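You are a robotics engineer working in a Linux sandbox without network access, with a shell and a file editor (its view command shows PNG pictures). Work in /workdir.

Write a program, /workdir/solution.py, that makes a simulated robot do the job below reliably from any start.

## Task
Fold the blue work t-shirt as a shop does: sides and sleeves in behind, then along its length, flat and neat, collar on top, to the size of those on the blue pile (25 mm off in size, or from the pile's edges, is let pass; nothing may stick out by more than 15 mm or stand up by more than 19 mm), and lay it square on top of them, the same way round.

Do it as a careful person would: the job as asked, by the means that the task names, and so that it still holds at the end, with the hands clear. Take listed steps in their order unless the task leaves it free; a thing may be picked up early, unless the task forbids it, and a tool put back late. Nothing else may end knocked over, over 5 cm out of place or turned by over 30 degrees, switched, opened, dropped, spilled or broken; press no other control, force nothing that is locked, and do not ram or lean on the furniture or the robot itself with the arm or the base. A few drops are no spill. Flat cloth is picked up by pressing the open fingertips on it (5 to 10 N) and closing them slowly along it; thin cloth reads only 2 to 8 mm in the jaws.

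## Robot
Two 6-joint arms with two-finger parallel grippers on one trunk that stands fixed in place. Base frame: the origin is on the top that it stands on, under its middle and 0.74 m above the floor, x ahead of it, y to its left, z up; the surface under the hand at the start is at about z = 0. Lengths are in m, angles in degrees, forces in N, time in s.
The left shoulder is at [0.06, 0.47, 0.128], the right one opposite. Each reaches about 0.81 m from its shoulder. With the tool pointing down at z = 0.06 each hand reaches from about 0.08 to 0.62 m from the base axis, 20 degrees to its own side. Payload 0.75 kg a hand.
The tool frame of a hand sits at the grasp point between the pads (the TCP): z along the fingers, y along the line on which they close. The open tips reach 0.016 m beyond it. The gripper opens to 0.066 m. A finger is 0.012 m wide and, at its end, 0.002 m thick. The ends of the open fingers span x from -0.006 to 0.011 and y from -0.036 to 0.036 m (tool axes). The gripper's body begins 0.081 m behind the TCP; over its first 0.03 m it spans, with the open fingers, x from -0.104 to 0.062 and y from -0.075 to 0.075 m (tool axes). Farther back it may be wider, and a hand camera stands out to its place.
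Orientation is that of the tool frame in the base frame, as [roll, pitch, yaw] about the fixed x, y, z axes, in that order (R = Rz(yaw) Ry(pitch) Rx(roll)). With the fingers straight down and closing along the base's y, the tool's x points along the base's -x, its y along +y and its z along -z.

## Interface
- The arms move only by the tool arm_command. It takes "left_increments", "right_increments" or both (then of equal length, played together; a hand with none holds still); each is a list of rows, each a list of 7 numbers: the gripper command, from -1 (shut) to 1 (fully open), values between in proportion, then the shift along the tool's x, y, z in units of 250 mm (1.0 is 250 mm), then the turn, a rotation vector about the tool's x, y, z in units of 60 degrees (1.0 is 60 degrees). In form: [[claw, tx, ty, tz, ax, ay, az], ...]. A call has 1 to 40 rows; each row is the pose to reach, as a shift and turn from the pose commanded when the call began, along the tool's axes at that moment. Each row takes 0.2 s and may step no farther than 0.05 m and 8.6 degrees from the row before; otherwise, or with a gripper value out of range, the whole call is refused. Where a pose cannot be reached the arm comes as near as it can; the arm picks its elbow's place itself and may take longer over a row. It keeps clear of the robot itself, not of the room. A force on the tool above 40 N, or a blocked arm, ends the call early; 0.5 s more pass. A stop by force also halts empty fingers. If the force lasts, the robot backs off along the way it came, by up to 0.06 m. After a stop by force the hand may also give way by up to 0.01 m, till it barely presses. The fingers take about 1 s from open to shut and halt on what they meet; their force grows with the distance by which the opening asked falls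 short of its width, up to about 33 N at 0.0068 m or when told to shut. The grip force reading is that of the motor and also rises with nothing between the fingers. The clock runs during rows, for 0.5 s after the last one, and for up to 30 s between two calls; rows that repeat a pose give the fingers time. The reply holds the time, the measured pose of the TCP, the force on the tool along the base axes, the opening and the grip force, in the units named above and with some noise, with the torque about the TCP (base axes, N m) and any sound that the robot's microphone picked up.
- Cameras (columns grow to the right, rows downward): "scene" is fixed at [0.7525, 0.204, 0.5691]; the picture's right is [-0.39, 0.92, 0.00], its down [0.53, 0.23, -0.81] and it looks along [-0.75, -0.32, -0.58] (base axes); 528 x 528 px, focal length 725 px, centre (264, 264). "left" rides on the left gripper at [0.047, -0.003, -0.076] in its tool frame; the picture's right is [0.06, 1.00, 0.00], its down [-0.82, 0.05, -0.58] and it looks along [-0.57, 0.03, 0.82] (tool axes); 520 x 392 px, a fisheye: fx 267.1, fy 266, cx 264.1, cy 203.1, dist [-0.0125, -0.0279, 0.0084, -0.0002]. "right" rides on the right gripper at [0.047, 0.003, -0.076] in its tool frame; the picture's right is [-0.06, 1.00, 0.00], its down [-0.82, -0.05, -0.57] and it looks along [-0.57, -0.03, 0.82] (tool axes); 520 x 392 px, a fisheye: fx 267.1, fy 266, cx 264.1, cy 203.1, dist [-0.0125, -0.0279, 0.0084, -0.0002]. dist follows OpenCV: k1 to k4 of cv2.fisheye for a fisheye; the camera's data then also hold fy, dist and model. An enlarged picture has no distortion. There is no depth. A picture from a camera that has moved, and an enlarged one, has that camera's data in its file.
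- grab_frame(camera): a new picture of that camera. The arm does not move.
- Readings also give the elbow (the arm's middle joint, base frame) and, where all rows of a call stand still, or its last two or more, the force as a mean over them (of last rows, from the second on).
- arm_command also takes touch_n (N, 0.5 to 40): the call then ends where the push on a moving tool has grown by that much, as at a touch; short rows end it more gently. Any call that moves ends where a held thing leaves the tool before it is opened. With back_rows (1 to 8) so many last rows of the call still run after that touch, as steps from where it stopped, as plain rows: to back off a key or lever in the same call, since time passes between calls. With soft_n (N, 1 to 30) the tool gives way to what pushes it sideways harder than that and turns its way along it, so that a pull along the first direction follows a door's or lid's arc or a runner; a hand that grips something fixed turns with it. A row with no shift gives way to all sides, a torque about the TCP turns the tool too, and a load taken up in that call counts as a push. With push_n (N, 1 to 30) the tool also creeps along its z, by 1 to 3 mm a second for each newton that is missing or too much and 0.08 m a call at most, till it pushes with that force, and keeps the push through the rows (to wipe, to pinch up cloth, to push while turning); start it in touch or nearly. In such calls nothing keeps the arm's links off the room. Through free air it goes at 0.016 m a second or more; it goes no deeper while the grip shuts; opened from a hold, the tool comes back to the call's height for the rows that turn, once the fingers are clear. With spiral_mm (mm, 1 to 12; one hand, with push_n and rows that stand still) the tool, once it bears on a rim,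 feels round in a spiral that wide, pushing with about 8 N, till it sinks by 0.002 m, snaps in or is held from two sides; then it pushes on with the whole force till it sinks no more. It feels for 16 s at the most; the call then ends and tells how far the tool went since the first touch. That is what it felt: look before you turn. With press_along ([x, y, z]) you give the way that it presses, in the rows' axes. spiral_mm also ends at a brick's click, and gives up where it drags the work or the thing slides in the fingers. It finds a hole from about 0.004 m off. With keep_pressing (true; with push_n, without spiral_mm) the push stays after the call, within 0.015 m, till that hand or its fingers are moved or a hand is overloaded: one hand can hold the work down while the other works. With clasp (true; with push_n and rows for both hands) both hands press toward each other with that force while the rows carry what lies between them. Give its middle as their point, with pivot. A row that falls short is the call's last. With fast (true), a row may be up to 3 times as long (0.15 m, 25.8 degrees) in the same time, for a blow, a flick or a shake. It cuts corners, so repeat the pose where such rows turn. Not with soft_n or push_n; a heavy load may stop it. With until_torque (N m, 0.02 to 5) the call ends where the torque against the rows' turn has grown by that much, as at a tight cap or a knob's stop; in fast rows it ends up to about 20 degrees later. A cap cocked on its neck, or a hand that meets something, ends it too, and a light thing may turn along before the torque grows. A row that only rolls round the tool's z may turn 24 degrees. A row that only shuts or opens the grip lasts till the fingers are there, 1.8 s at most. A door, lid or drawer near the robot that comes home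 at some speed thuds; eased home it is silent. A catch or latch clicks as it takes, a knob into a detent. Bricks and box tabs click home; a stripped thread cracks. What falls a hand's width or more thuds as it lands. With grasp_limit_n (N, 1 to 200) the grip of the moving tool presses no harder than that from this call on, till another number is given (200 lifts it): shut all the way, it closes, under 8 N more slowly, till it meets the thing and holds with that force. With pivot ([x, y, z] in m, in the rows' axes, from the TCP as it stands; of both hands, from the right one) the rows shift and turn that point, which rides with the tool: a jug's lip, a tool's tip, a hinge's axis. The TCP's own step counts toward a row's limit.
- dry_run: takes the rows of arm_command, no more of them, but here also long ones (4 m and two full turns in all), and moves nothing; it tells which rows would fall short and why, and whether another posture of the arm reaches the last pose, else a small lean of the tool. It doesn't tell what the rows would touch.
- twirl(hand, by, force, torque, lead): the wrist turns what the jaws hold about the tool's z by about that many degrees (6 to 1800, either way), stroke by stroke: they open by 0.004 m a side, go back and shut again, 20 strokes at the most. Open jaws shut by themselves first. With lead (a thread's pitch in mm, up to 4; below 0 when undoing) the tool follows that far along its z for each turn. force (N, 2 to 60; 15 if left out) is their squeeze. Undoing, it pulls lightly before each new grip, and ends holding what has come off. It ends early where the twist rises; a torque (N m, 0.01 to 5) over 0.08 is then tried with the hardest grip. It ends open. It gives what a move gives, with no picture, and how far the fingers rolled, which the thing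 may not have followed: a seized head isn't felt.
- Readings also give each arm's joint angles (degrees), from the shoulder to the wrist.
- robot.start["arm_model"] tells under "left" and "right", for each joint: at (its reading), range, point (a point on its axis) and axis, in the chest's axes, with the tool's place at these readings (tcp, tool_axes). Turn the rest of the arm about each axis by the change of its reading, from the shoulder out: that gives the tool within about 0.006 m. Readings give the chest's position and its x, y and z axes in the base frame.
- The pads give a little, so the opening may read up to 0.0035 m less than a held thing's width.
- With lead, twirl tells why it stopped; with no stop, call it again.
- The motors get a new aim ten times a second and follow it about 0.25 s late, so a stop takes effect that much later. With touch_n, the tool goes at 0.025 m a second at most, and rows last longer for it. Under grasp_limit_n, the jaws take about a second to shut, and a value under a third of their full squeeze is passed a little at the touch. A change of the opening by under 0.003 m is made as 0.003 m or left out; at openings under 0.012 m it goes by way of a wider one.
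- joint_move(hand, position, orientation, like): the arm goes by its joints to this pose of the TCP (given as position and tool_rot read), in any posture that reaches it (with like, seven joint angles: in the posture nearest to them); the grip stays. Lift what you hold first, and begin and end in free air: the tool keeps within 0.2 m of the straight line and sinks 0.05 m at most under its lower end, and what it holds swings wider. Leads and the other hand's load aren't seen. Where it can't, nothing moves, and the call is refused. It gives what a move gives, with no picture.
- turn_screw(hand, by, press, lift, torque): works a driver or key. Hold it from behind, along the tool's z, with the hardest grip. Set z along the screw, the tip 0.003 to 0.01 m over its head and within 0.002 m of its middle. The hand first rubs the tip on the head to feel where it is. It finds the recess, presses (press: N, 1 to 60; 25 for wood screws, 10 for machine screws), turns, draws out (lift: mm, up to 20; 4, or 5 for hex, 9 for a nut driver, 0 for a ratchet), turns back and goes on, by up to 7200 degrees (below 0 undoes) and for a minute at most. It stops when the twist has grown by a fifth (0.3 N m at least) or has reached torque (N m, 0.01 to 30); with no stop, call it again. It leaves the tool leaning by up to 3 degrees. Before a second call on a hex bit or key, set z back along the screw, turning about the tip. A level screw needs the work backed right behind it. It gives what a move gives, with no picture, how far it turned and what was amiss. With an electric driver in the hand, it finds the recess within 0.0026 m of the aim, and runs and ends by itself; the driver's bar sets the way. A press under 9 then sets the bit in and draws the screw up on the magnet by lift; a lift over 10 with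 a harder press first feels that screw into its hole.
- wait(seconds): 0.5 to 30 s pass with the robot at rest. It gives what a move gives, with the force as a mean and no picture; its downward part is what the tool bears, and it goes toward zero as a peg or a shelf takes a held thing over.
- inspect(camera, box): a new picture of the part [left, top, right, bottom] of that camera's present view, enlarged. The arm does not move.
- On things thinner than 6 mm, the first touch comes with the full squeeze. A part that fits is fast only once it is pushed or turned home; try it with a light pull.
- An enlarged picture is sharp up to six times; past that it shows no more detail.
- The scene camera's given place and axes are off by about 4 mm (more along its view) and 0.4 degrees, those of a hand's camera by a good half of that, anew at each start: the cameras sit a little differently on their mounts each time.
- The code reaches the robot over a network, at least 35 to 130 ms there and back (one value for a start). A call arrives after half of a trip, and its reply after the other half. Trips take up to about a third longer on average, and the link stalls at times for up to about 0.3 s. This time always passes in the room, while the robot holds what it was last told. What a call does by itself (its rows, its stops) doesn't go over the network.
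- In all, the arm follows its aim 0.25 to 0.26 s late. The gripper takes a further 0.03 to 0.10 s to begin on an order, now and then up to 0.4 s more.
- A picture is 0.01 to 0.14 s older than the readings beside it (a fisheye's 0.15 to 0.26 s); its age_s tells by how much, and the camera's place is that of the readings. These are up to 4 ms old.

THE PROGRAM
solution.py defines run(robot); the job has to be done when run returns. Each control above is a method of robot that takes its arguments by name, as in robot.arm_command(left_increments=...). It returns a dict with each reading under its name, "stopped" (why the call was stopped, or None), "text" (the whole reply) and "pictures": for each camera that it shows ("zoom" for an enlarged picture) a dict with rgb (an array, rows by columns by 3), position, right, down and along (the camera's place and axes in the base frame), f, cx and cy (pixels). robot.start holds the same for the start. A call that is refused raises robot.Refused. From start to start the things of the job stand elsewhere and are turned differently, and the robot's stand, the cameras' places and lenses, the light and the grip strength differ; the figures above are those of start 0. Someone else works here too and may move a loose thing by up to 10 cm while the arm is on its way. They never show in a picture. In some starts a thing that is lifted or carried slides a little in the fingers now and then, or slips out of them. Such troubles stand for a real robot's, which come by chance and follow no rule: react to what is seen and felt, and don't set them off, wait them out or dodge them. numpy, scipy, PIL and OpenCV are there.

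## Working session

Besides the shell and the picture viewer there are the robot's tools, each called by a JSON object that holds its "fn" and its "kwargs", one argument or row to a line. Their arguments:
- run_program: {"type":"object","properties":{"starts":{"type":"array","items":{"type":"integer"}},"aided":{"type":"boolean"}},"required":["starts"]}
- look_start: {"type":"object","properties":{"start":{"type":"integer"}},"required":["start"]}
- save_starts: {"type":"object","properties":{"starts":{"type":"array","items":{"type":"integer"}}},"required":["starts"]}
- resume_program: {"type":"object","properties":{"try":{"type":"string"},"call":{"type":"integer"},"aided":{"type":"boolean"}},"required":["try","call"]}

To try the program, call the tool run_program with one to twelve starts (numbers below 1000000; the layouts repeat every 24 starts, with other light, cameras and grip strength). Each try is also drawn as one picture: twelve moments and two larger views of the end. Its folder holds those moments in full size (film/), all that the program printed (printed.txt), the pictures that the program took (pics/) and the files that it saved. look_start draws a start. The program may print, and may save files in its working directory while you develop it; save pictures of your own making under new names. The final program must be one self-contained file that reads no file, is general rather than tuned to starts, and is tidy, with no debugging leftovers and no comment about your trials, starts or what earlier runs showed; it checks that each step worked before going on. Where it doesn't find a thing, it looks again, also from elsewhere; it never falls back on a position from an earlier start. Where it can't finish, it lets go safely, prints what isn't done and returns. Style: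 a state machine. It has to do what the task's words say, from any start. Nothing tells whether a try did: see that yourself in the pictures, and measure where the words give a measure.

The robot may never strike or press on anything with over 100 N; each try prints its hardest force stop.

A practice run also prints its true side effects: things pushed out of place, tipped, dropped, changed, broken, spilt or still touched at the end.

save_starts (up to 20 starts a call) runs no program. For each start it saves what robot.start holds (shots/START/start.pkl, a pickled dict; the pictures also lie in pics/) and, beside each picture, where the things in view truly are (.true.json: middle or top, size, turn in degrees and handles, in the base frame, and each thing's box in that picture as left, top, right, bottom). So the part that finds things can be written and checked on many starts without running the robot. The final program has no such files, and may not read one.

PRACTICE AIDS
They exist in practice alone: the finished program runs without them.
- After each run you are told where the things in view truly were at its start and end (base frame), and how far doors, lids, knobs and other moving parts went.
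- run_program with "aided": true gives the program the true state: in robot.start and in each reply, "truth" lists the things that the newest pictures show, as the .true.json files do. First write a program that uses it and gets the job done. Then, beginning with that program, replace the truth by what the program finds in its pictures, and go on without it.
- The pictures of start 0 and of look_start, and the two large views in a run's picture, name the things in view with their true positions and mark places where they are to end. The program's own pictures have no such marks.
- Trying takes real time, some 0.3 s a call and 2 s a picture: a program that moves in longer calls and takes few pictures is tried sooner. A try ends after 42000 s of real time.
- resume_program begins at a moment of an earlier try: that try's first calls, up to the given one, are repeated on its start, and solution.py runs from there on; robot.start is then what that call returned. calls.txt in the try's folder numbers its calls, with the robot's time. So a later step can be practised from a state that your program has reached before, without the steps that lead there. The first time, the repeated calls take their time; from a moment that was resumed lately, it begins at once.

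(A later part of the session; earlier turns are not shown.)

View /workdir/viz/over0.png

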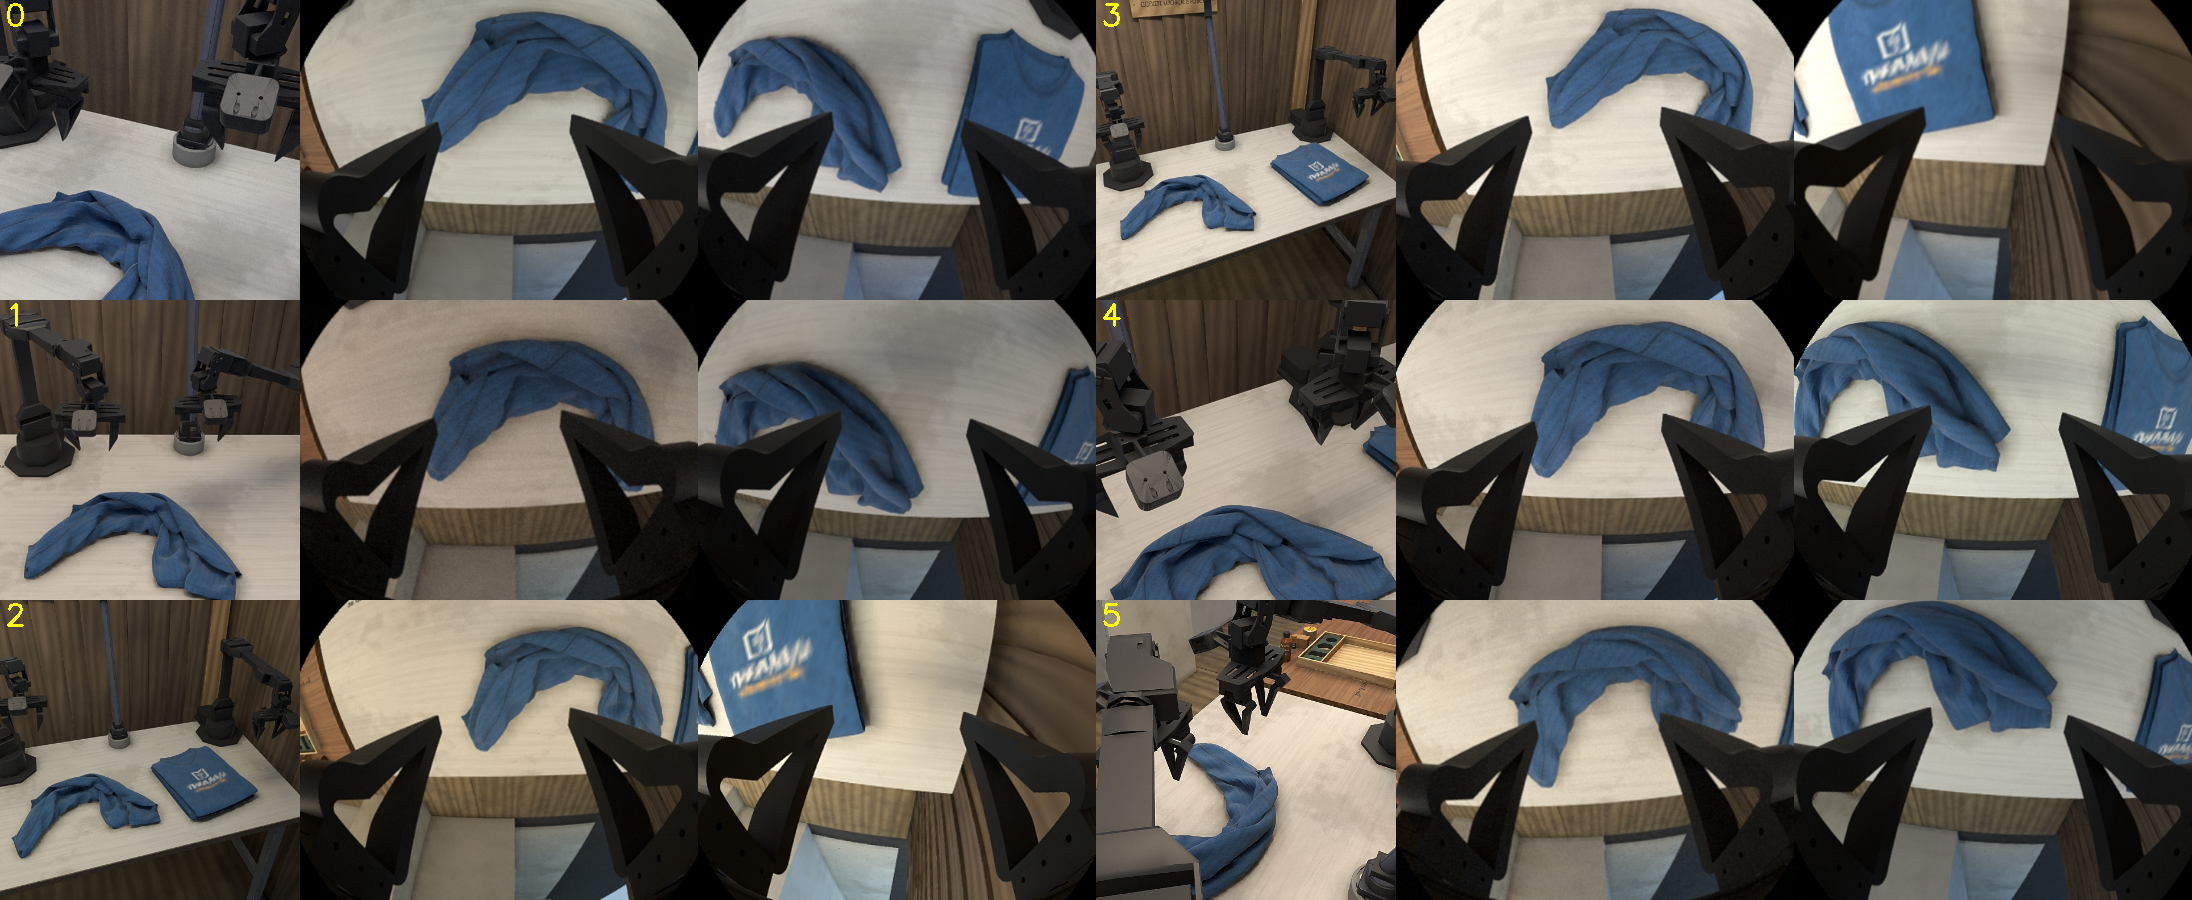

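View /workdir/viz/over1.png

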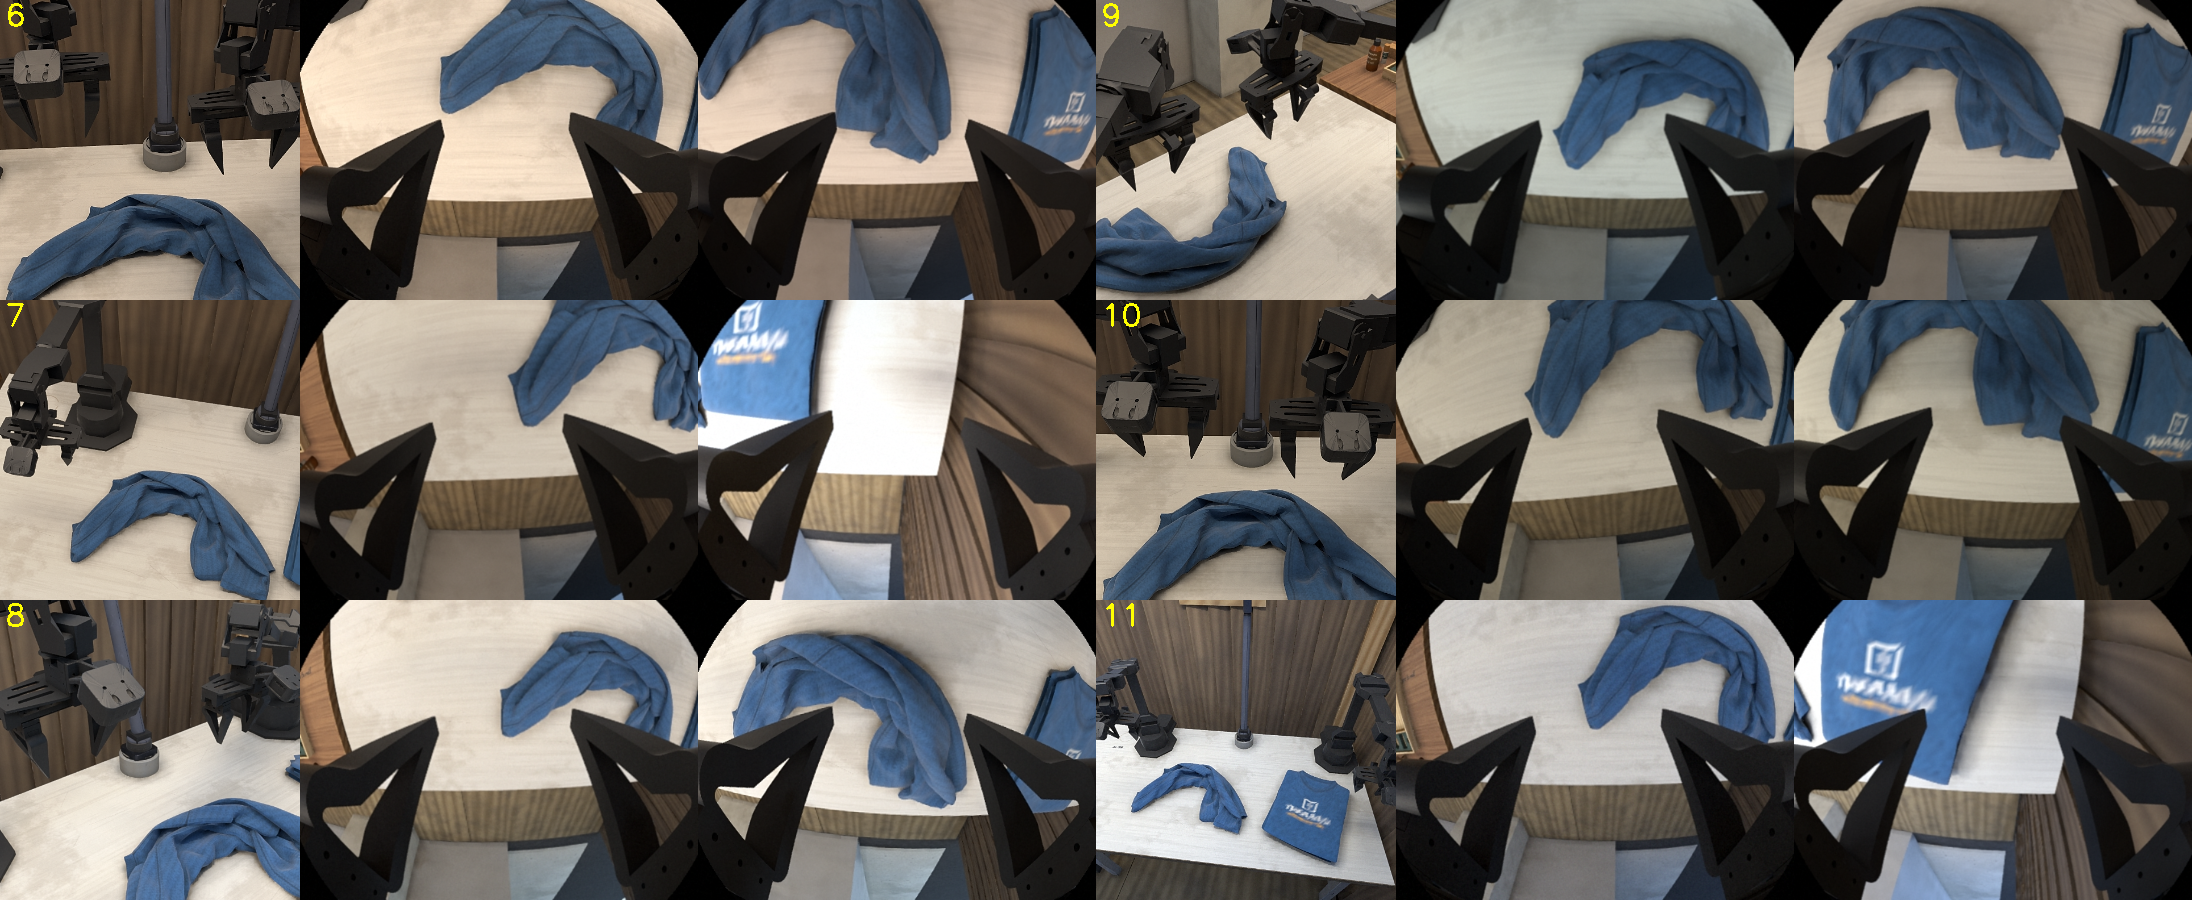

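View /workdir/viz/over2.png

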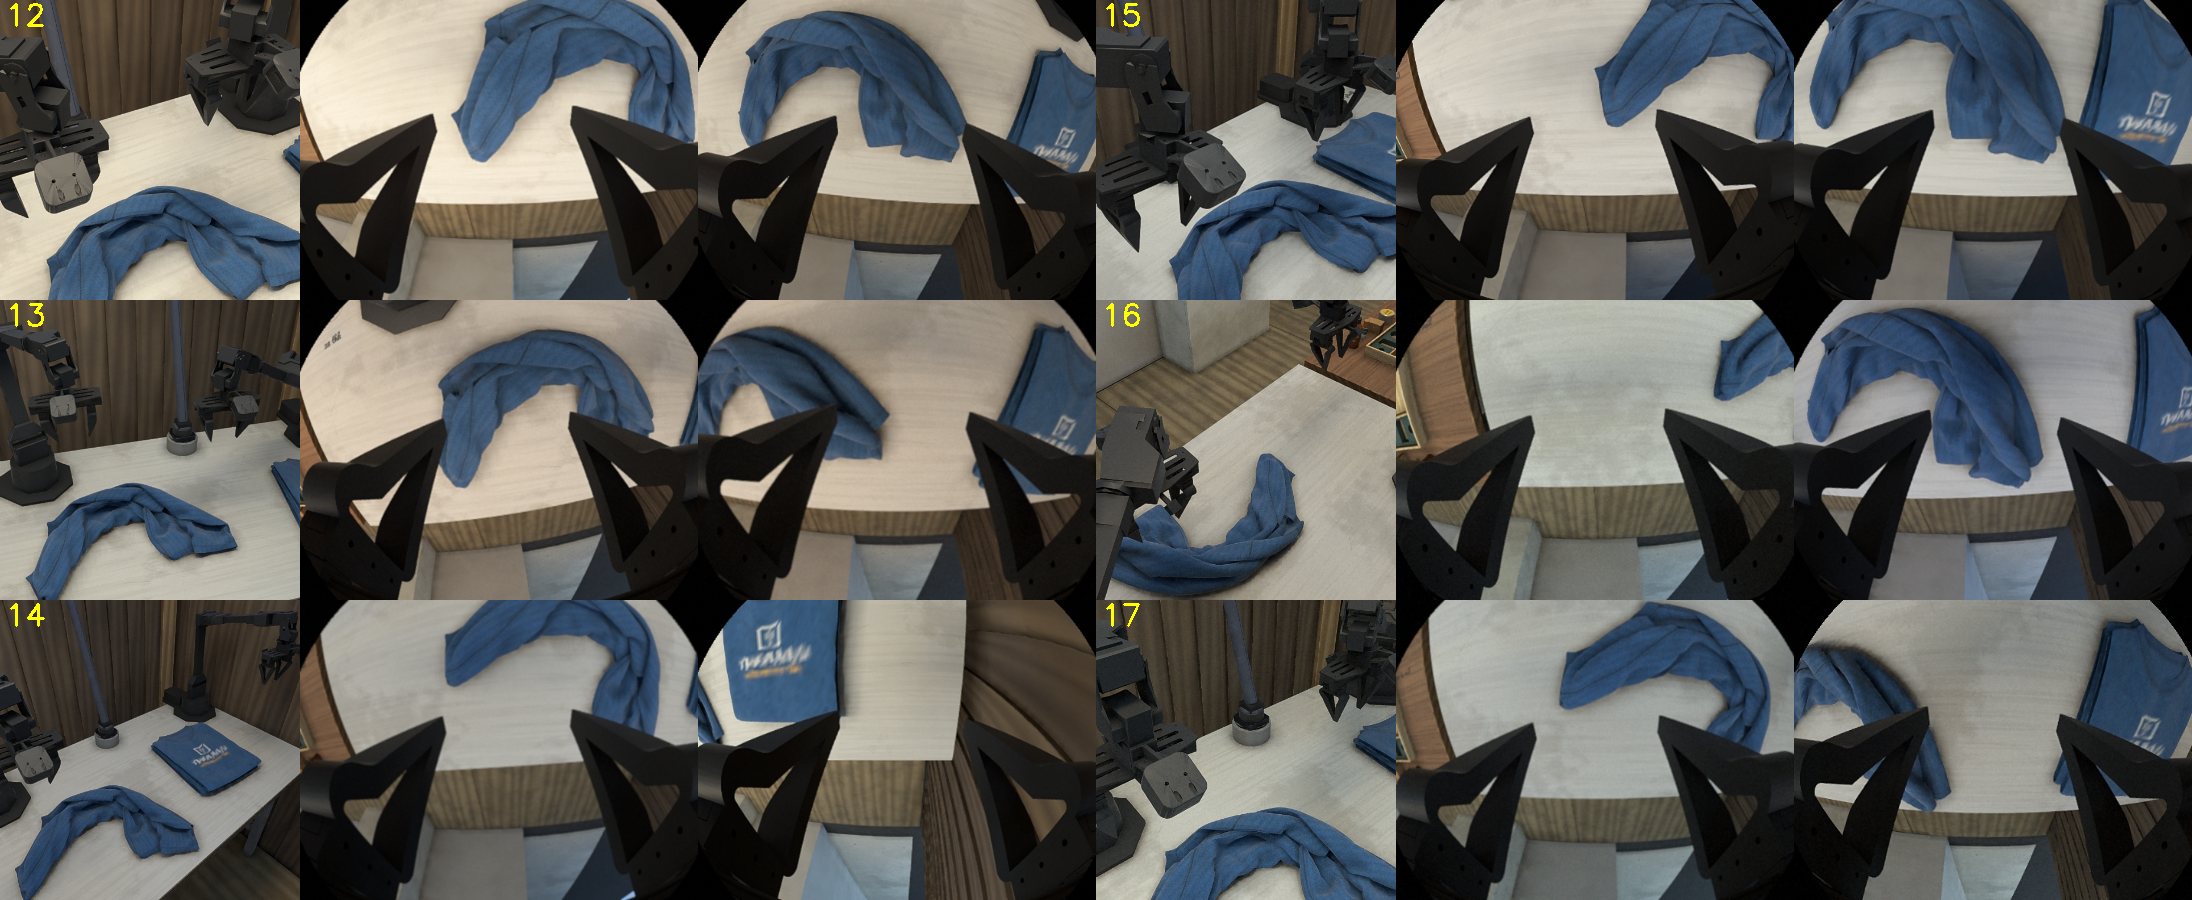

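View /workdir/viz/over3.png

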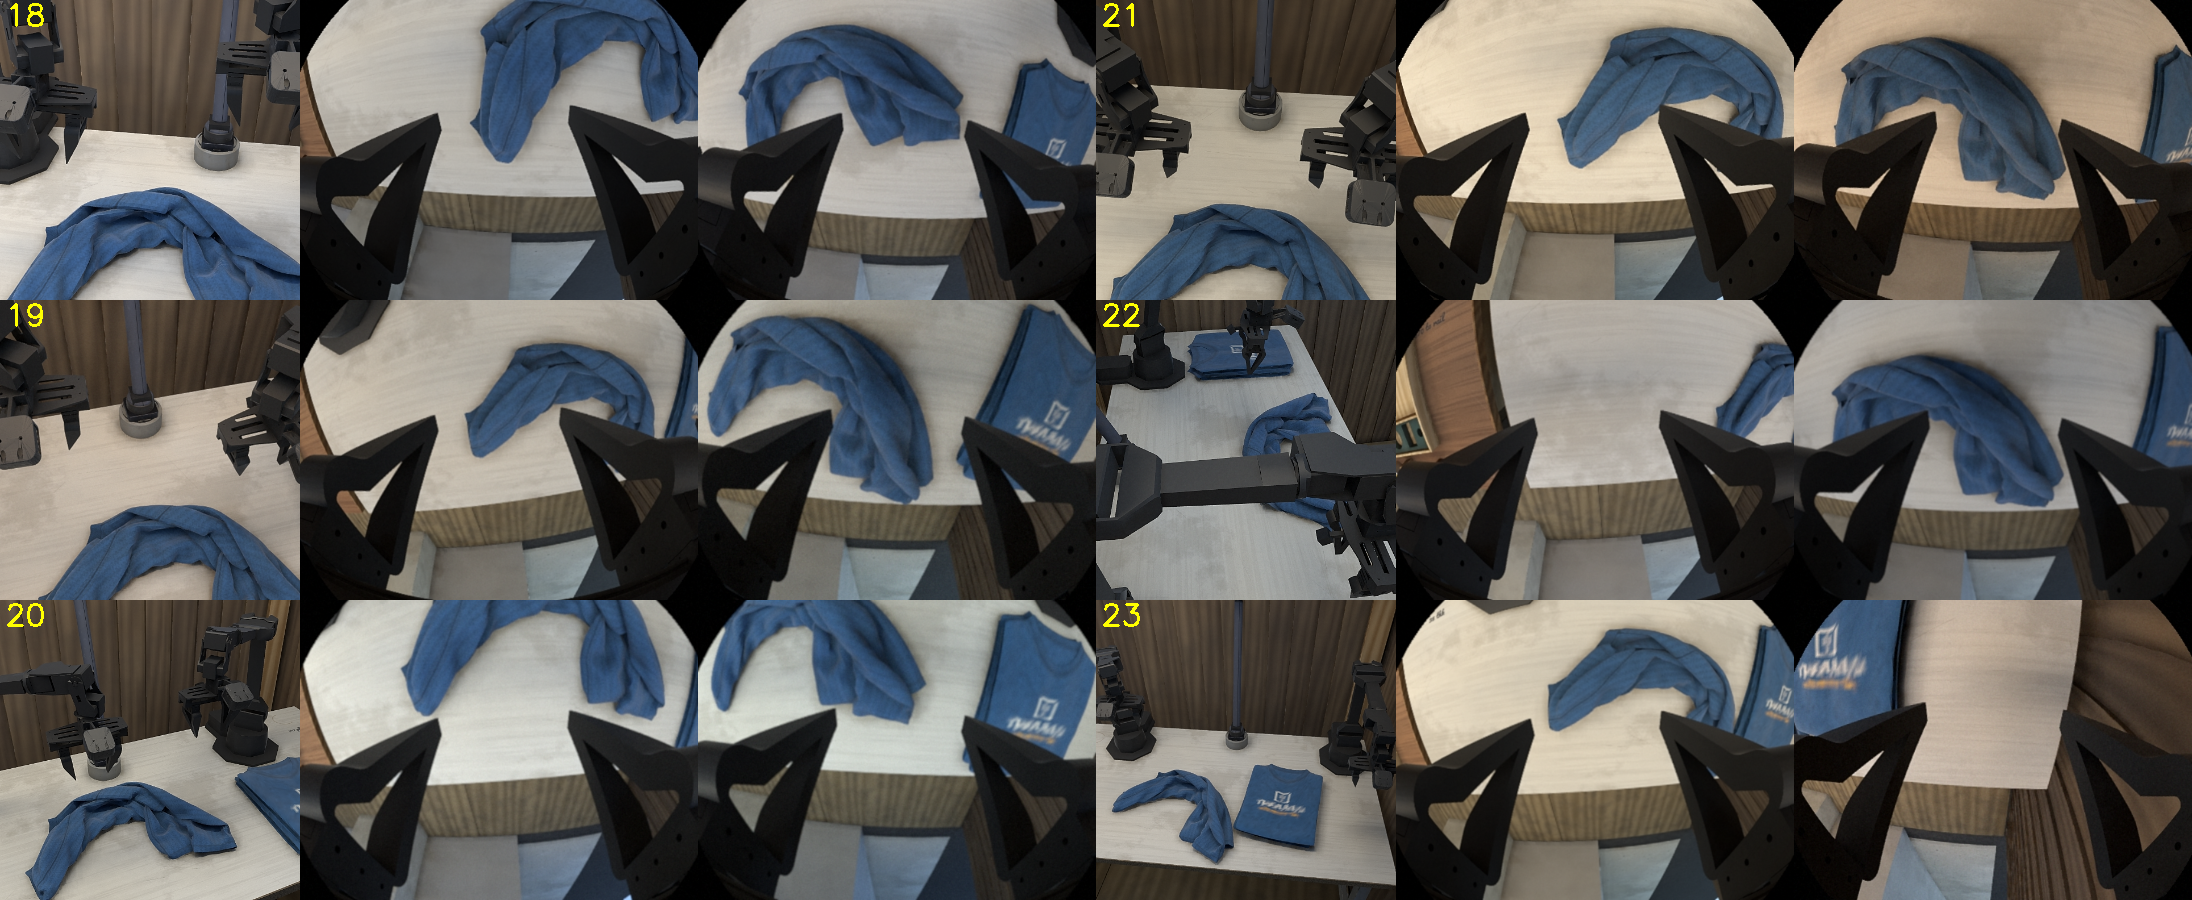

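{"fn": "run_program", "kwargs": {
  "starts": [0],
  "aided": true
}}

```text
start 0: the program crashed; ended at 1 s after 3 calls; force stops 0; side effects: none; picture: runs/004_start0/film.png
truly, at the start (base frame, m): blue work t-shirt middle [0.36, -0.041, 0.021], its own corners (two of the hem, then the upper outer ends) [[0.582, 0.14, 0.012], [0.514, -0.009, 0.002], [0.292, -0.217, 0.008], [0.379, 0.031, 0.035]], the middle of its top edge [0.323, -0.238, 0.002], 23% lying open; folded blue work t-shirt middle [0.388, 0.42, 0.029], turned 89.0 degrees; folded blue work t-shirt middle [0.372, 0.419, 0.009], turned 86.0 degrees
truly, at the end (base frame, m): blue work t-shirt middle [0.36, -0.041, 0.021], its own corners (two of the hem, then the upper outer ends) [[0.582, 0.14, 0.012], [0.514, -0.009, 0.002], [0.292, -0.217, 0.008], [0.379, 0.031, 0.035]], the middle of its top edge [0.323, -0.238, 0.002], 23% lying open; folded blue work t-shirt middle [0.388, 0.42, 0.029], turned 89.0 degrees; folded blue work t-shirt middle [0.372, 0.419, 0.009], turned 86.0 degrees
ints allow a turn about the tool's z of: [220.0, -120.0]
chest position: [-0.0001, -0.0, 0.128]
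chest axes: [[1.0, 0.0, 0.0], [0.0, 1.0, 0.0], [0.0, 0.0, 1.0]] [] [{'name': 'blue work t-shirt', 'centre': [0.36, -0.041, 0.021], 'corners': [[0.582, 0.14, 0.012], [0.382, 0.127, 0.001], [0.257, -0.201, 0.025], [0.465, -0.3, 0.001]], 'top_z': 0.081, 'own_corners': [[0.582, 0.14, 0.012], [0.514, -0.009, 0.002], [0.292, -0.217, 0.008], [0.379, 0.031, 0.035]], 'lies_open': 0.23, 'neck': [0.323, -0.238, 0.002]}, {'name': 'folded blue work t-shirt', 'centre': [0.388, 0.42, 0.029], 'size': [0.286, 0.372, 0.02], 'yaw': 89.0, 'tilt': 0, 'foot_top_z': [0.02, 0.039]}, {'name': 'folded blue work t-shirt', 'centre': [0.372, 0.419, 0.009], 'size': [0.286, 0.372, 0.02], 'yaw': 86.0, 'tilt': 0, 'foot_top_z': [-0.004, 0.022]}]
0.18318438529968262 {'stopped': None, 'text': 'left hand would fall short: row 2 (row 2: joint 5 at its end (1 is at the shoulder); short by 0.687 m and 0.0 degrees; no clear posture reaches the last pose from here)', 'left hand would fall short': 'row 2 (row 2: joint 5 at its end (1 is at the shoulder); short by 0.687 m and 0.0 degrees; no clear posture reaches the last pose from here)', 'truth': [{'name': 'blue work t-shirt', 'centre': [0.36, -0.041, 0.021], 'corners': [[0.582, 0.14, 0.012], [0.382, 0.127, 0.001], [0.257, -0.201, 0.025], [0.465, -0.3, 0.001]], 'top_z': 0.081, 'own_corners': [[0.582, 0.14, 0.012], [0.514, -0.009, 0.002], [0.292, -0.217, 0.008], [0.379, 0.031, 0.035]], 'lies_open': 0.23, 'neck': [0.323, -0.238, 0.002]}, {'name': 'folded blue work t-shirt', 'centre': [0.388, 0.42, 0.029], 'size': [0.286, 0.372, 0.02], 'yaw': 89.0, 'tilt': 0, 'foot_top_z': [0.02, 0.039]}, {'name': 'folded blue work t-shirt', 'centre': [0.372, 0.419, 0.009], 'size': [0.286, 0.372, 0.02], 'yaw': 86.0, 'tilt': 0, 'foot_top_z': [-0.004, 0.022]}], 'pictures': {}}
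Traceback (most recent call last):
  File "solution.py", line 18, in run
    r=robot.joint_move(hand='left',position=[0.3,0.42,0.33],orientation=rpy(R))
Refused: it found no way there; nothing moved
```

```bash
cd /workdir; ls -R runs/004_start0; cut -c1-600 runs/004_start0/printed.txt; cat runs/004_start0/calls.txt | cut -c1-300
```

```text
runs/004_start0:
calls.txt
film
film.png
pics
printed.txt
solution.py

runs/004_start0/film:
00_0s.png
01_0s.png
02_0s.png
03_0s.png
04_0s.png
05_0s.png
06_1s.png
07_1s.png
08_1s.png
09_1s.png
10_1s.png
11_1s.png

runs/004_start0/pics:
000_left.json
000_left.png
000_right.json
000_right.png
000_scene.json
000_scene.png
/workdir/runs/004_start0 ['.link', 'solution.py', 'printed.txt', 'pics'] 3.13.15 (main, Aug  5 2026, 12:25:43) [GCC 15.3.0]
['Refused', 'start']
[{'name': 'blue work t-shirt', 'centre': [0.36, -0.041, 0.021], 'corners': [[0.582, 0.14, 0.012], [0.382, 0.127, 0.001], [0.257, -0.201, 0.025], [0.465, -0.3, 0.001]], 'top_z': 0.081, 'own_corners': [[0.582, 0.14, 0.012], [0.514, -0.009, 0.002], [0.292, -0.217, 0.008], [0.379, 0.031, 0.035]], 'lies_open': 0.23, 'neck': [0.323, -0.238, 0.002]}, {'name': 'folded blue work t-shirt', 'centre': [0.388, 0.42, 0.029], 'size': [0.286, 0.372, 0.02], 'yaw': 89.0, 'tilt': 0, 'foot_top_z': [0.02, 0.039]}, {'name': 'folded blue work t-shirt', 'centre': [0.372, 0.419, 0.009], 'size': [0.286, 0.372, 0.02], '
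0.7243742942810059 dict_keys(['stopped', 'text', 'time_s', 'left_position', 'left_tool_rot', 'left_wrist_force', 'left_wrist_torque', 'left_gripper_width', 'left_gripper_force', 'left_joint angles', 'left_elbow', 'right_position', 'right_tool_rot', 'right_wrist_force', 'right_wrist_torque', 'right_gripper_width', 'right_gripper_force', 'right_joint angles', 'right_elbow', "left joints allow a turn about the tool's z of", 'chest position', 'chest axes', 'truth', 'pictures']) time_s: 0.8
left_position: [0.3164, 0.1557, 0.3002]
left_tool_rot: [179.4, -0.5, 179.7]
left_wrist_force: [-6.2, 7.8, -6.8]
left_wrist_torque: [-0.19, -0.08, -0.03]
left_gripper_width: 0.066
left_gripper_force: 0.0
left_joint angles: [50.8, 12.4, 0.0, 59.8, 0.1, 108.6, 50.5]
left_elbow: [0.1381, 0.3753, 0.4081]
right_position: [0.3154, -0.1574, 0.225]
right_tool_rot: [-179.4, -0.5, -179.8]
right_wrist_force: [2.5, 2.7, 1.8]
right_wrist_torque: [-0.05, 0.03, 0.01]
right_gripper_width: 0.066
right_gripper_force: 0.1
right_joint angles: [50.7, 9.2, 0.0, 78.9, 0.1, 92.7, 50.4]
right_elbow: [0.128, -0.387, 0.4149]
left joints allow a turn about the tool's z of: [220.0, -120.0]
chest position: [-0.0001, -0.0, 0.128]
chest axes: [[1.0, 0.0, 0.0], [0.0, 1.0, 0.0], [0.0, 0.0, 1.0]] [] [{'name': 'blue work t-shirt', 'centre': [0.36, -0.041, 0.021], 'corners': [[0.582, 0.14, 0.012], [0.382, 0.127, 0.001], [0.257, -0.201, 0.025], [0.465, -0.3, 0.001]], 'top_z': 0.081, 'own_corners': [[0.582, 0.14, 0.012], [0.514, -0.009, 0.002], [0.292, -0.217, 0.008], [0.379, 0.031, 0.035]], 'lies_open': 0.23, 'neck': [0.323, -0.238, 0.002]}, {'name': 'folded blue work t-shirt', 'centre': [0.388, 0.42, 0.029], 'size': [0.286, 0.372, 0.02], 'yaw': 89.0, 'tilt': 0, 'foot_top_z': [0.02, 0.039]}, {'name': 'folded blue work t-shirt
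0.18318438529968262 {'stopped': None, 'text': 'left hand would fall short: row 2 (row 2: joint 5 at its end (1 is at the shoulder); short by 0.687 m and 0.0 degrees; no clear posture reaches the last pose from here)', 'left hand would fall short': 'row 2 (row 2: joint 5 at its end (1 is at the shoulder); short by 0.687 m and 0.0 degrees; no clear posture reaches the last pose from here)', 'truth': [{'name': 'blue work t-shirt', 'centre': [0.36, -0.041, 0.021], 'corners': [[0.582, 0.14, 0.012], [0.382, 0.127, 0.001], [0.257, -0.201, 0.025], [0.465, -0.3, 0.001]], 'top_z': 0.081, 'own_corners': 
Traceback (most recent call last):
  File "solution.py", line 18, in run
    r=robot.joint_move(hand='left',position=[0.3,0.42,0.33],orientation=rpy(R))
Refused: it found no way there; nothing moved
1 0.8 s arm_command
2 0.8 s dry_run
```

View /workdir/runs/004_start0/film.png

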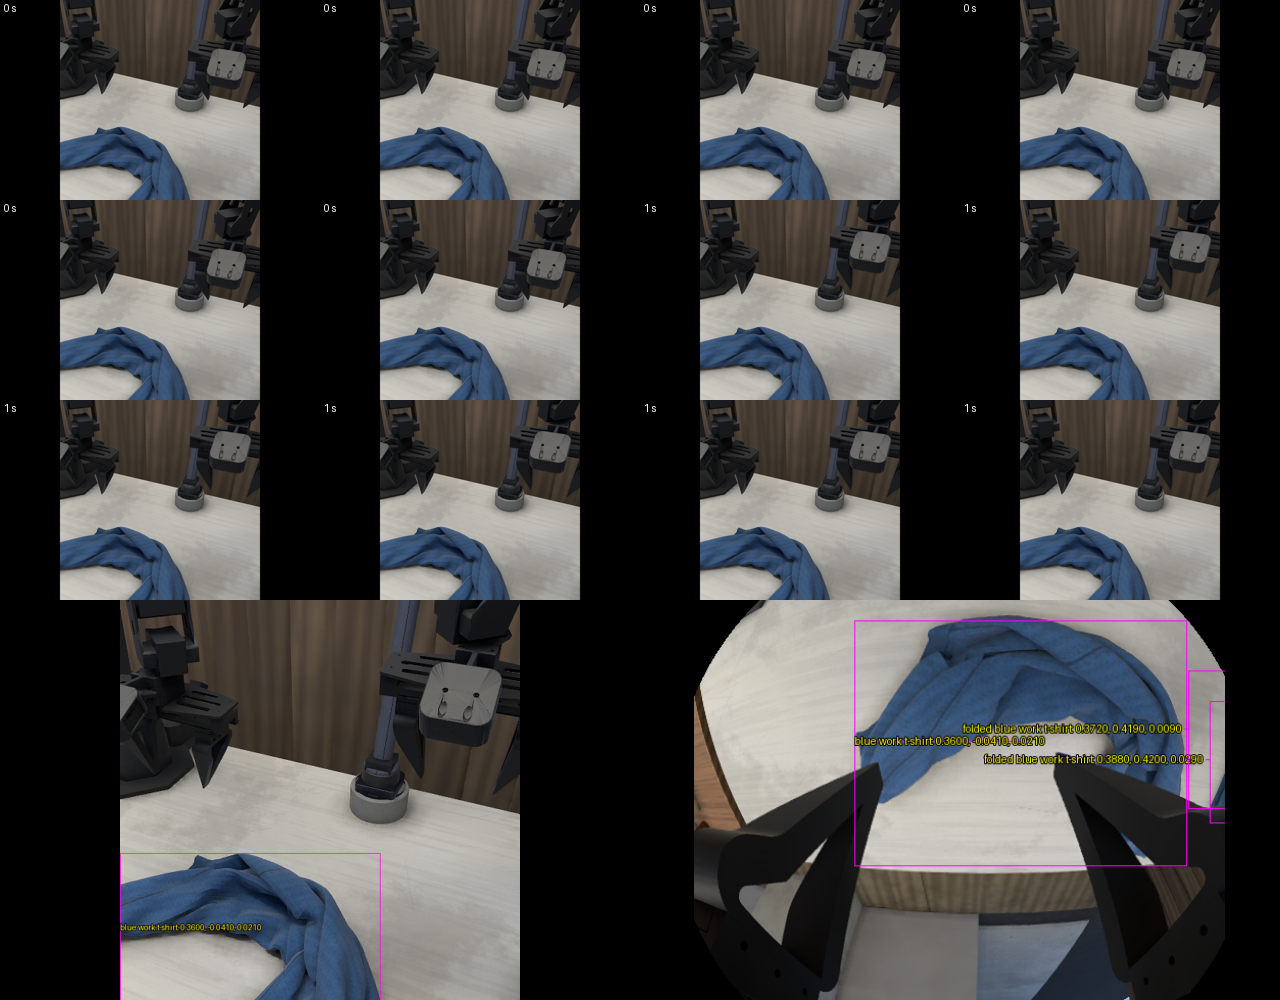

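```bash
cd /workdir; cat > dev/kin.py <<'E'
import numpy as np
from scipy.spatial.transform import Rotation as Rot
SIDE={'left':1,'right':-1}
def Rx(a): return Rot.from_euler('x',a,degrees=True).as_matrix()
def Ry(a): return Rot.from_euler('y',a,degrees=True).as_matrix()
def Rz(a): return Rot.from_euler('z',a,degrees=True).as_matrix()
DOWN=np.diag([-1.,1,-1])
L1=np.hypot(.3,.06);L2=.3;L3=.2;OFF=np.degrees(np.arctan2(.06,.3))
LIM=np.array([[-175,175],[-104,70],[2,178],[-175,175],[-105,126],[-175,175.]])
def shoulder(h): return np.array([.06,.47*SIDE[h],.128])
def fk(h,q):
    s=-SIDE[h]
    A=Rz(s*q[0]); e=shoulder(h)+A@Ry(q[1]+OFF)@[0,0,L1]
    B=A@Ry(q[1]+q[2]); w=e+B@[0,0,L2]
    R=B@Rz(s*q[3])@Ry(q[4])@Rz(s*q[5])
    return w+R[:,2]*L3,R
def ik(h,p,R):
    s=-SIDE[h]
    w=np.asarray(p)-R[:,2]*L3-shoulder(h)
    az=np.degrees(np.arctan2(w[1],w[0])); r=np.hypot(w[0],w[1]); d=np.hypot(r,w[2])
    c=(d*d-L1*L1-L2*L2)/(2*L1*L2)
    if abs(c)>1: return None
    b=np.arccos(c); a=np.degrees(np.arctan2(r,w[2])-np.arctan2(L2*np.sin(b),L1+L2*np.cos(b)))
    q2=a-OFF; q3=np.degrees(b)+OFF
    W=(Rz(az)@Ry(q2+q3)).T@R
    q5=np.degrees(np.arccos(np.clip(W[2,2],-1,1)))
    q4=np.degrees(np.arctan2(W[1,2],W[0,2])); q6=np.degrees(np.arctan2(W[2,1],-W[2,0]))
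    return np.array([s*az,q2,q3,s*q4,q5,s*q6])
def margin(h,p,R):
    q=ik(h,p,R)
    if q is None: return -99
    m=np.minimum(q-LIM[:,0],LIM[:,1]-q); m[2]=min(m[2],q[2]-OFF-10)
    return m.min()
def tool(yaw=0,tilt=0,toward=0):
    """fingers down, turned by yaw, then leaned by tilt so that the tips point toward the azimuth"""
    return Rz(toward)@Ry(-tilt)@Rz(yaw-toward)@DOWN
def azim(h,p):
    d=np.asarray(p)[:2]-shoulder(h)[:2]; return np.degrees(np.arctan2(d[1],d[0]))
if __name__=='__main__':
    print(fk('left',[50.8,11.3,66.2,.1,103.4,50.5]), fk('right',[50.7,9.2,78.9,.1,92.7,50.4]))
    print(ik('left',[0.3171, 0.1546, 0.2752],DOWN),ik('right',[0.3154, -0.1575, 0.225],DOWN))
    for tilt in (-20,0,15,30,45,60,90):
        print('tilt',tilt)
        for z in (0.016,.1,.2,.3,.4,.5,.6,.7):
            rs=[r for r in np.arange(.1,.85,.01) if margin('right',[.06+r,-.47,z],tool(0,tilt,0))>2]
            print('  ',z,(round(min(rs),2),round(max(rs),2)) if rs else None,end='')
        print()
E
python3 dev/kin.py
cat > dev/lib.py <<'E'
import numpy as np, time, cv2, os, pickle
from scipy.spatial.transform import Rotation as Rot, Slerp
from kin import *
np.set_printoptions(precision=3,suppress=True,linewidth=200)
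HANDS=('left','right')
class Bot:
    def __init__(s,robot):
        s.robot=robot; s.r=robot.start; s.n=0; s.t0=time.time(); s.log=[]
        s.grip={h:(-1 if s.r[h+'_gripper_force']>5 else s.r[h+'_gripper_width']/.033-1) for h in HANDS}
        s.pics=[]
    def pos(s,h): return np.array(s.r[h+'_position'])
    def rot(s,h): return Rot.from_euler('xyz',s.r[h+'_tool_rot'],degrees=True).as_matrix()
    def force(s,h): return np.array(s.r[h+'_wrist_force'])
    def call(s,name,**k):
        r=getattr(s.robot,name)(**k); s.n+=1
        if 'left_position' in r: s.r=r
        if 'truth' in r: s.truth=r['truth']
        if r.get('stopped'): print('  stopped:',r['stopped'])
        for key in r:
            if 'short' in key or 'sound' in key or 'hear' in key: print('  ',key,r[key])
        return r
    def say(s,tag=''):
        print(f"[{s.n} t={s.r['time_s']} real={time.time()-s.t0:.0f}] {tag}",*[f"{h[0].upper()} {s.pos(h)} F{s.force(h)} w{s.r[h+'_gripper_width']} g{s.r[h+'_gripper_force']}" for h in HANDS],flush=True)
    def play(s,paths,**k):
        """paths: hand -> list of (p,R,grip) in the base frame, relative to the pose read now"""
        n=len(next(iter(paths.values())))
        ref={h:(s.pos(h),s.rot(h)) for h in paths}
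        for i in range(0,n,40):
            a={}
            for h,P in paths.items():
                p0,R0=ref[h]
                a[h+'_increments']=[[float(np.clip(g,-1,1)),*(R0.T@(p-p0)/.25).tolist(),*(Rot.from_matrix(R0.T@R).as_rotvec(degrees=True)/60).tolist()] for p,R,g in P[i:i+40]]
                ref[h]=P[i:i+40][-1][:2]; s.grip[h]=P[i:i+40][-1][2]
            r=s.call('arm_command',**a,**k)
            if r.get('stopped'): break
        return r
    def path(s,way,step=.04,turn=8,hold=0):
        """way: list of dicts hand -> (p,R[,grip])"""
        hands=sorted({h for w in way for h in w})
        cur={h:(s.pos(h),s.rot(h),s.grip[h]) for h in hands}; out={h:[] for h in hands}
        for w in way:
            nxt={}
            for h in hands:
                t=tuple(w.get(h,()))+(None,)*3
                nxt[h]=tuple(cur[h][i] if t[i] is None else (np.array(t[i],float) if i<2 else t[i]) for i in range(3))
            n=1
            for h in hands:
                n=max(n,np.linalg.norm(nxt[h][0]-cur[h][0])/w.get('step',step),np.degrees(Rot.from_matrix(cur[h][1].T@nxt[h][1]).magnitude())/turn)
            n=int(np.ceil(n))
            for h in hands:
                rv=Rot.from_matrix(cur[h][1].T@nxt[h][1]).as_rotvec()
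                for i in range(1,n+1):
                    out[h].append((cur[h][0]+(nxt[h][0]-cur[h][0])*i/n,cur[h][1]@Rot.from_rotvec(rv*i/n).as_matrix(),cur[h][2]+(nxt[h][2]-cur[h][2])*i/n))
            cur=nxt
        for h in hands: out[h]+=[out[h][-1]]*hold
        return out
    def go(s,*way,step=.04,turn=8,hold=0,**k):
        P=s.path(way,step,turn,hold)
        for h in P:
            m=min(margin(h,p,R) for p,R,g in P[h])
            if m<0: print('  !! margin',h,round(m,1),ik(h,*P[h][-1][:2]))
        return s.play(P,**k)
    def shot(s,cam,box=None,name=None):
        r=s.call('grab_frame',camera=cam) if box is None else s.call('inspect',camera=cam,box=[int(b) for b in box])
        p=dict(next(iter(r['pictures'].values()))); p['cam']=cam; p['read']={k:v for k,v in s.r.items() if k not in('pictures','text')}; p['truth']=r.get('truth')
        name=name or cam
        s.pics.append(p); pickle.dump(p,open(f'p{len(s.pics):02d}_{name}.pkl','wb'))
        return p
    def shirt(s):
        for t in getattr(s,'truth',None) or s.robot.start.get('truth',[]):
            if 'neck' in t: return t
E
cat > solution.py <<'E'
import sys; sys.path.insert(0,'/workdir/dev')
from lib import *
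def run(robot):
    b=Bot(robot); b.say('start')
    b.shot('scene')
    b.go({'left':([.27,.30,.30],tool(0)),'right':([.27,-.2,.30],tool(0))}); b.say('look')
    p=b.shot('left'); b.say(); p=b.shot('right'); b.say()
    p=b.shot('left',[130,0,390,260]); print({k:(v if k!='rgb' else v.shape) for k,v in p.items() if k not in('read','truth')})
    b.shot('right',[130,0,390,260]); b.say()
    b.go({'right':([.3,-.36,.15],tool(0)),'left':([.2,.32,.2],tool(0))}); b.say('look')
    b.shot('right'); b.shot('right',[160,0,360,200]); b.shot('left'); 
    b.go({'right':([.25,-.2,.15],tool(0))}); b.say('look')
    b.shot('right'); b.shot('right',[160,0,360,200]);
    b.go({'right':([.38,-.03,.15],tool(0))}); b.say('look')
    b.shot('right'); b.shot('right',[160,0,360,200]);
    b.shot('scene',[0,250,280,470]);b.shot('scene',[300,250,528,500]); b.say()
E
```

```text
(array([0.31720537, 0.1540978 , 0.27538448]), array([[-0.99992061,  0.00568914, -0.0112434 ],
       [ 0.00556435,  0.99992292,  0.01109948],
       [ 0.01130568,  0.01103604, -0.99987519]])) (array([ 0.31576499, -0.15696574,  0.22451436]), array([[-0.99993372, -0.00535517, -0.01019252],
       [-0.00525632,  0.99993914, -0.00970031],
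       [ 0.01024384, -0.00964609, -0.999901  ]]))
[ 50.81461766  10.49332933  67.35610418  -0.         102.15056649
  50.81461766] [50.74155789  8.50943264 79.73687481  0.         91.75369255 50.74155789]
tilt -20
   0.016 (np.float64(0.1), np.float64(0.52))   0.1 (np.float64(0.1), np.float64(0.51))   0.2 (np.float64(0.1), np.float64(0.46))   0.3 (np.float64(0.12), np.float64(0.32))   0.4 None   0.5 None   0.6 None   0.7 None
tilt 0
   0.016 (np.float64(0.1), np.float64(0.59))   0.1 (np.float64(0.1), np.float64(0.57))   0.2 (np.float64(0.1), np.float64(0.53))   0.3 (np.float64(0.1), np.float64(0.47))   0.4 (np.float64(0.22), np.float64(0.28))   0.5 None   0.6 None   0.7 None
tilt 15
   0.016 (np.float64(0.1), np.float64(0.64))   0.1 (np.float64(0.1), np.float64(0.63))   0.2 (np.float64(0.1), np.float64(0.59))   0.3 (np.float64(0.1), np.float64(0.53))   0.4 (np.float64(0.1), np.float64(0.43))   0.5 None   0.6 None   0.7 None
tilt 30
   0.016 (np.float64(0.16), np.float64(0.69))   0.1 (np.float64(0.1), np.float64(0.68))   0.2 (np.float64(0.1), np.float64(0.65))   0.3 (np.float64(0.1), np.float64(0.59))   0.4 (np.float64(0.1), np.float64(0.5))   0.5 (np.float64(0.1), np.float64(0.35))   0.6 None   0.7 None
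tilt 45
   0.016 (np.float64(0.55), np.float64(0.74))   0.1 (np.float64(0.15), np.float64(0.73))   0.2 (np.float64(0.15), np.float64(0.7))   0.3 (np.float64(0.15), np.float64(0.65))   0.4 (np.float64(0.15), np.float64(0.57))   0.5 (np.float64(0.15), np.float64(0.45))   0.6 None   0.7 None
tilt 60
   0.016 (np.float64(0.71), np.float64(0.76))   0.1 (np.float64(0.22), np.float64(0.77))   0.2 (np.float64(0.18), np.float64(0.75))   0.3 (np.float64(0.18), np.float64(0.71))   0.4 (np.float64(0.18), np.float64(0.64))   0.5 (np.float64(0.18), np.float64(0.54))   0.6 (np.float64(0.18), np.float64(0.36))   0.7 None
tilt 90
   0.016 None   0.1 None   0.2 None   0.3 (np.float64(0.21), np.float64(0.77))   0.4 (np.float64(0.21), np.float64(0.73))   0.5 (np.float64(0.21), np.float64(0.67))   0.6 (np.float64(0.21), np.float64(0.57))   0.7 (np.float64(0.21), np.float64(0.38))
```

{"fn": "run_program", "kwargs": {
  "starts": [11],
  "aided": true
}}

```text
start 11: the program ran to its end; ended at 8 s after 18 calls; force stops 0; side effects: none; picture: runs/005_start11/film.png
truly, at the start (base frame, m): blue work t-shirt middle [0.317, -0.177, 0.021], its own corners (two of the hem, then the upper outer ends) [[0.507, 0.038, 0.012], [0.463, -0.121, 0.002], [0.277, -0.361, 0.008], [0.323, -0.103, 0.035]], the middle of its top edge [0.311, -0.378, 0.002], 23% lying open; folded blue work t-shirt middle [0.368, 0.313, 0.029], turned 71.0 degrees; folded blue work t-shirt middle [0.354, 0.304, 0.009], turned 69.0 degrees
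truly, at the end (base frame, m): blue work t-shirt middle [0.317, -0.177, 0.021], its own corners (two of the hem, then the upper outer ends) [[0.507, 0.038, 0.012], [0.463, -0.121, 0.002], [0.277, -0.361, 0.008], [0.323, -0.103, 0.035]], the middle of its top edge [0.311, -0.378, 0.002], 23% lying open; folded blue work t-shirt middle [0.368, 0.313, 0.029], turned 71.0 degrees; folded blue work t-shirt middle [0.354, 0.304, 0.009], turned 69.0 degrees
[0 t=0.0 real=0] start L [0.395 0.47  0.202] F[ 0.8 -1.1 -0.6] w0.0661 g0.1 R [ 0.33  -0.373  0.313] F[-0.5 -0.2  1.1] w0.0661 g0.0
[2 t=1.9 real=2] look L [0.27  0.297 0.293] F[-1.5  0.7 -4.6] w0.0661 g0.1 R [ 0.27  -0.2    0.298] F[-4.6 -5.7 -5.6] w0.0661 g0.1
[3 t=1.9 real=3]  L [0.27  0.297 0.293] F[-1.5  0.7 -4.6] w0.0661 g0.1 R [ 0.27  -0.2    0.298] F[-4.6 -5.7 -5.6] w0.0661 g0.1
[4 t=1.9 real=3]  L [0.27  0.297 0.293] F[-1.5  0.7 -4.6] w0.0661 g0.1 R [ 0.27  -0.2    0.298] F[-4.6 -5.7 -5.6] w0.0661 g0.1
{'position': array([0.221, 0.294, 0.37 ]), 'right': array([-0.056,  0.998,  0.013]), 'down': array([0.82 , 0.038, 0.571]), 'along': array([ 0.57 ,  0.042, -0.821]), 'f': 360.5, 'cx': 270.6, 'cy': 422.4, 'age_s': 0.241, 'rgb': (520, 520, 3), 'cam': 'left'}
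[6 t=1.9 real=4]  L [0.27  0.297 0.293] F[-1.5  0.7 -4.6] w0.0661 g0.1 R [ 0.27  -0.2    0.298] F[-4.6 -5.7 -5.6] w0.0661 g0.1
[7 t=4.0 real=5] look L [0.203 0.32  0.205] F[ 4.5 -3.5  4.6] w0.0661 g0.1 R [ 0.302 -0.359  0.154] F[6.3 3.4 2.1] w0.0661 g0.0
[11 t=5.8 real=8] look L [0.203 0.32  0.204] F[ 3.4 -2.3  4.4] w0.0661 g0.1 R [ 0.248 -0.204  0.148] F[-3.3 -4.5 -1. ] w0.0661 g0.1
[14 t=7.7 real=10] look L [0.203 0.32  0.204] F[ 3.4 -1.9  2.7] w0.0661 g0.0 R [ 0.377 -0.03   0.15 ] F[ -7.4 -11.4  -4. ] w0.0661 g0.0
[18 t=7.7 real=12]  L [0.203 0.32  0.204] F[ 3.4 -1.9  2.7] w0.0661 g0.0 R [ 0.377 -0.03   0.15 ] F[ -7.4 -11.4  -4. ] w0.0661 g0.0
```

```bash
cd /workdir; cat > dev/sheet.py <<'E'
import sys,glob,pickle,cv2,numpy as np,os
def sheet(ims,out,cols=4,w=480,labels=None):
    cells=[]
    for i,im in enumerate(ims):
        s=w/im.shape[1]; c=cv2.resize(im,None,fx=s,fy=s,interpolation=cv2.INTER_AREA if s<1 else cv2.INTER_CUBIC)
        c=cv2.resize(c,(w,c.shape[0])).copy()
        if labels: cv2.putText(c,labels[i],(4,16),0,.5,(255,255,0),1,cv2.LINE_AA)
        cells.append(c)
    rows=[]
    for i in range(0,len(cells),cols):
        r=cells[i:i+cols]; h=max(c.shape[0] for c in r)
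        row=np.zeros((h,w*min(cols,len(cells)),3),np.uint8)
        for j,c in enumerate(r): row[:c.shape[0],j*w:(j+1)*w]=c
        rows.append(row)
    cv2.imwrite(out,np.vstack(rows)[...,::-1])
def lastrun(): return sorted(glob.glob('/workdir/runs/*'),key=os.path.getmtime)[-1]
if __name__=='__main__':
    a=sys.argv[1:]
    run=lastrun() if not a or a[0]=='-' else glob.glob(f'/workdir/runs/{a[0]}*')[0]
    cols=int(a[1]) if len(a)>1 else 4; w=int(a[2]) if len(a)>2 else 400
    fs=sorted(glob.glob(run+'/p*.pkl'))
    if len(a)>3: fs=[f for f in fs if any(k in os.path.basename(f) for k in a[3].split(','))]
    sheet([pickle.load(open(f,'rb'))['rgb'] for f in fs],'/workdir/viz/s.png',cols,w,[os.path.basename(f)[:-4] for f in fs]); print(run,len(fs))
E
python3 dev/sheet.py - 4 500
```

```text
/workdir/runs/005_start11 14
```

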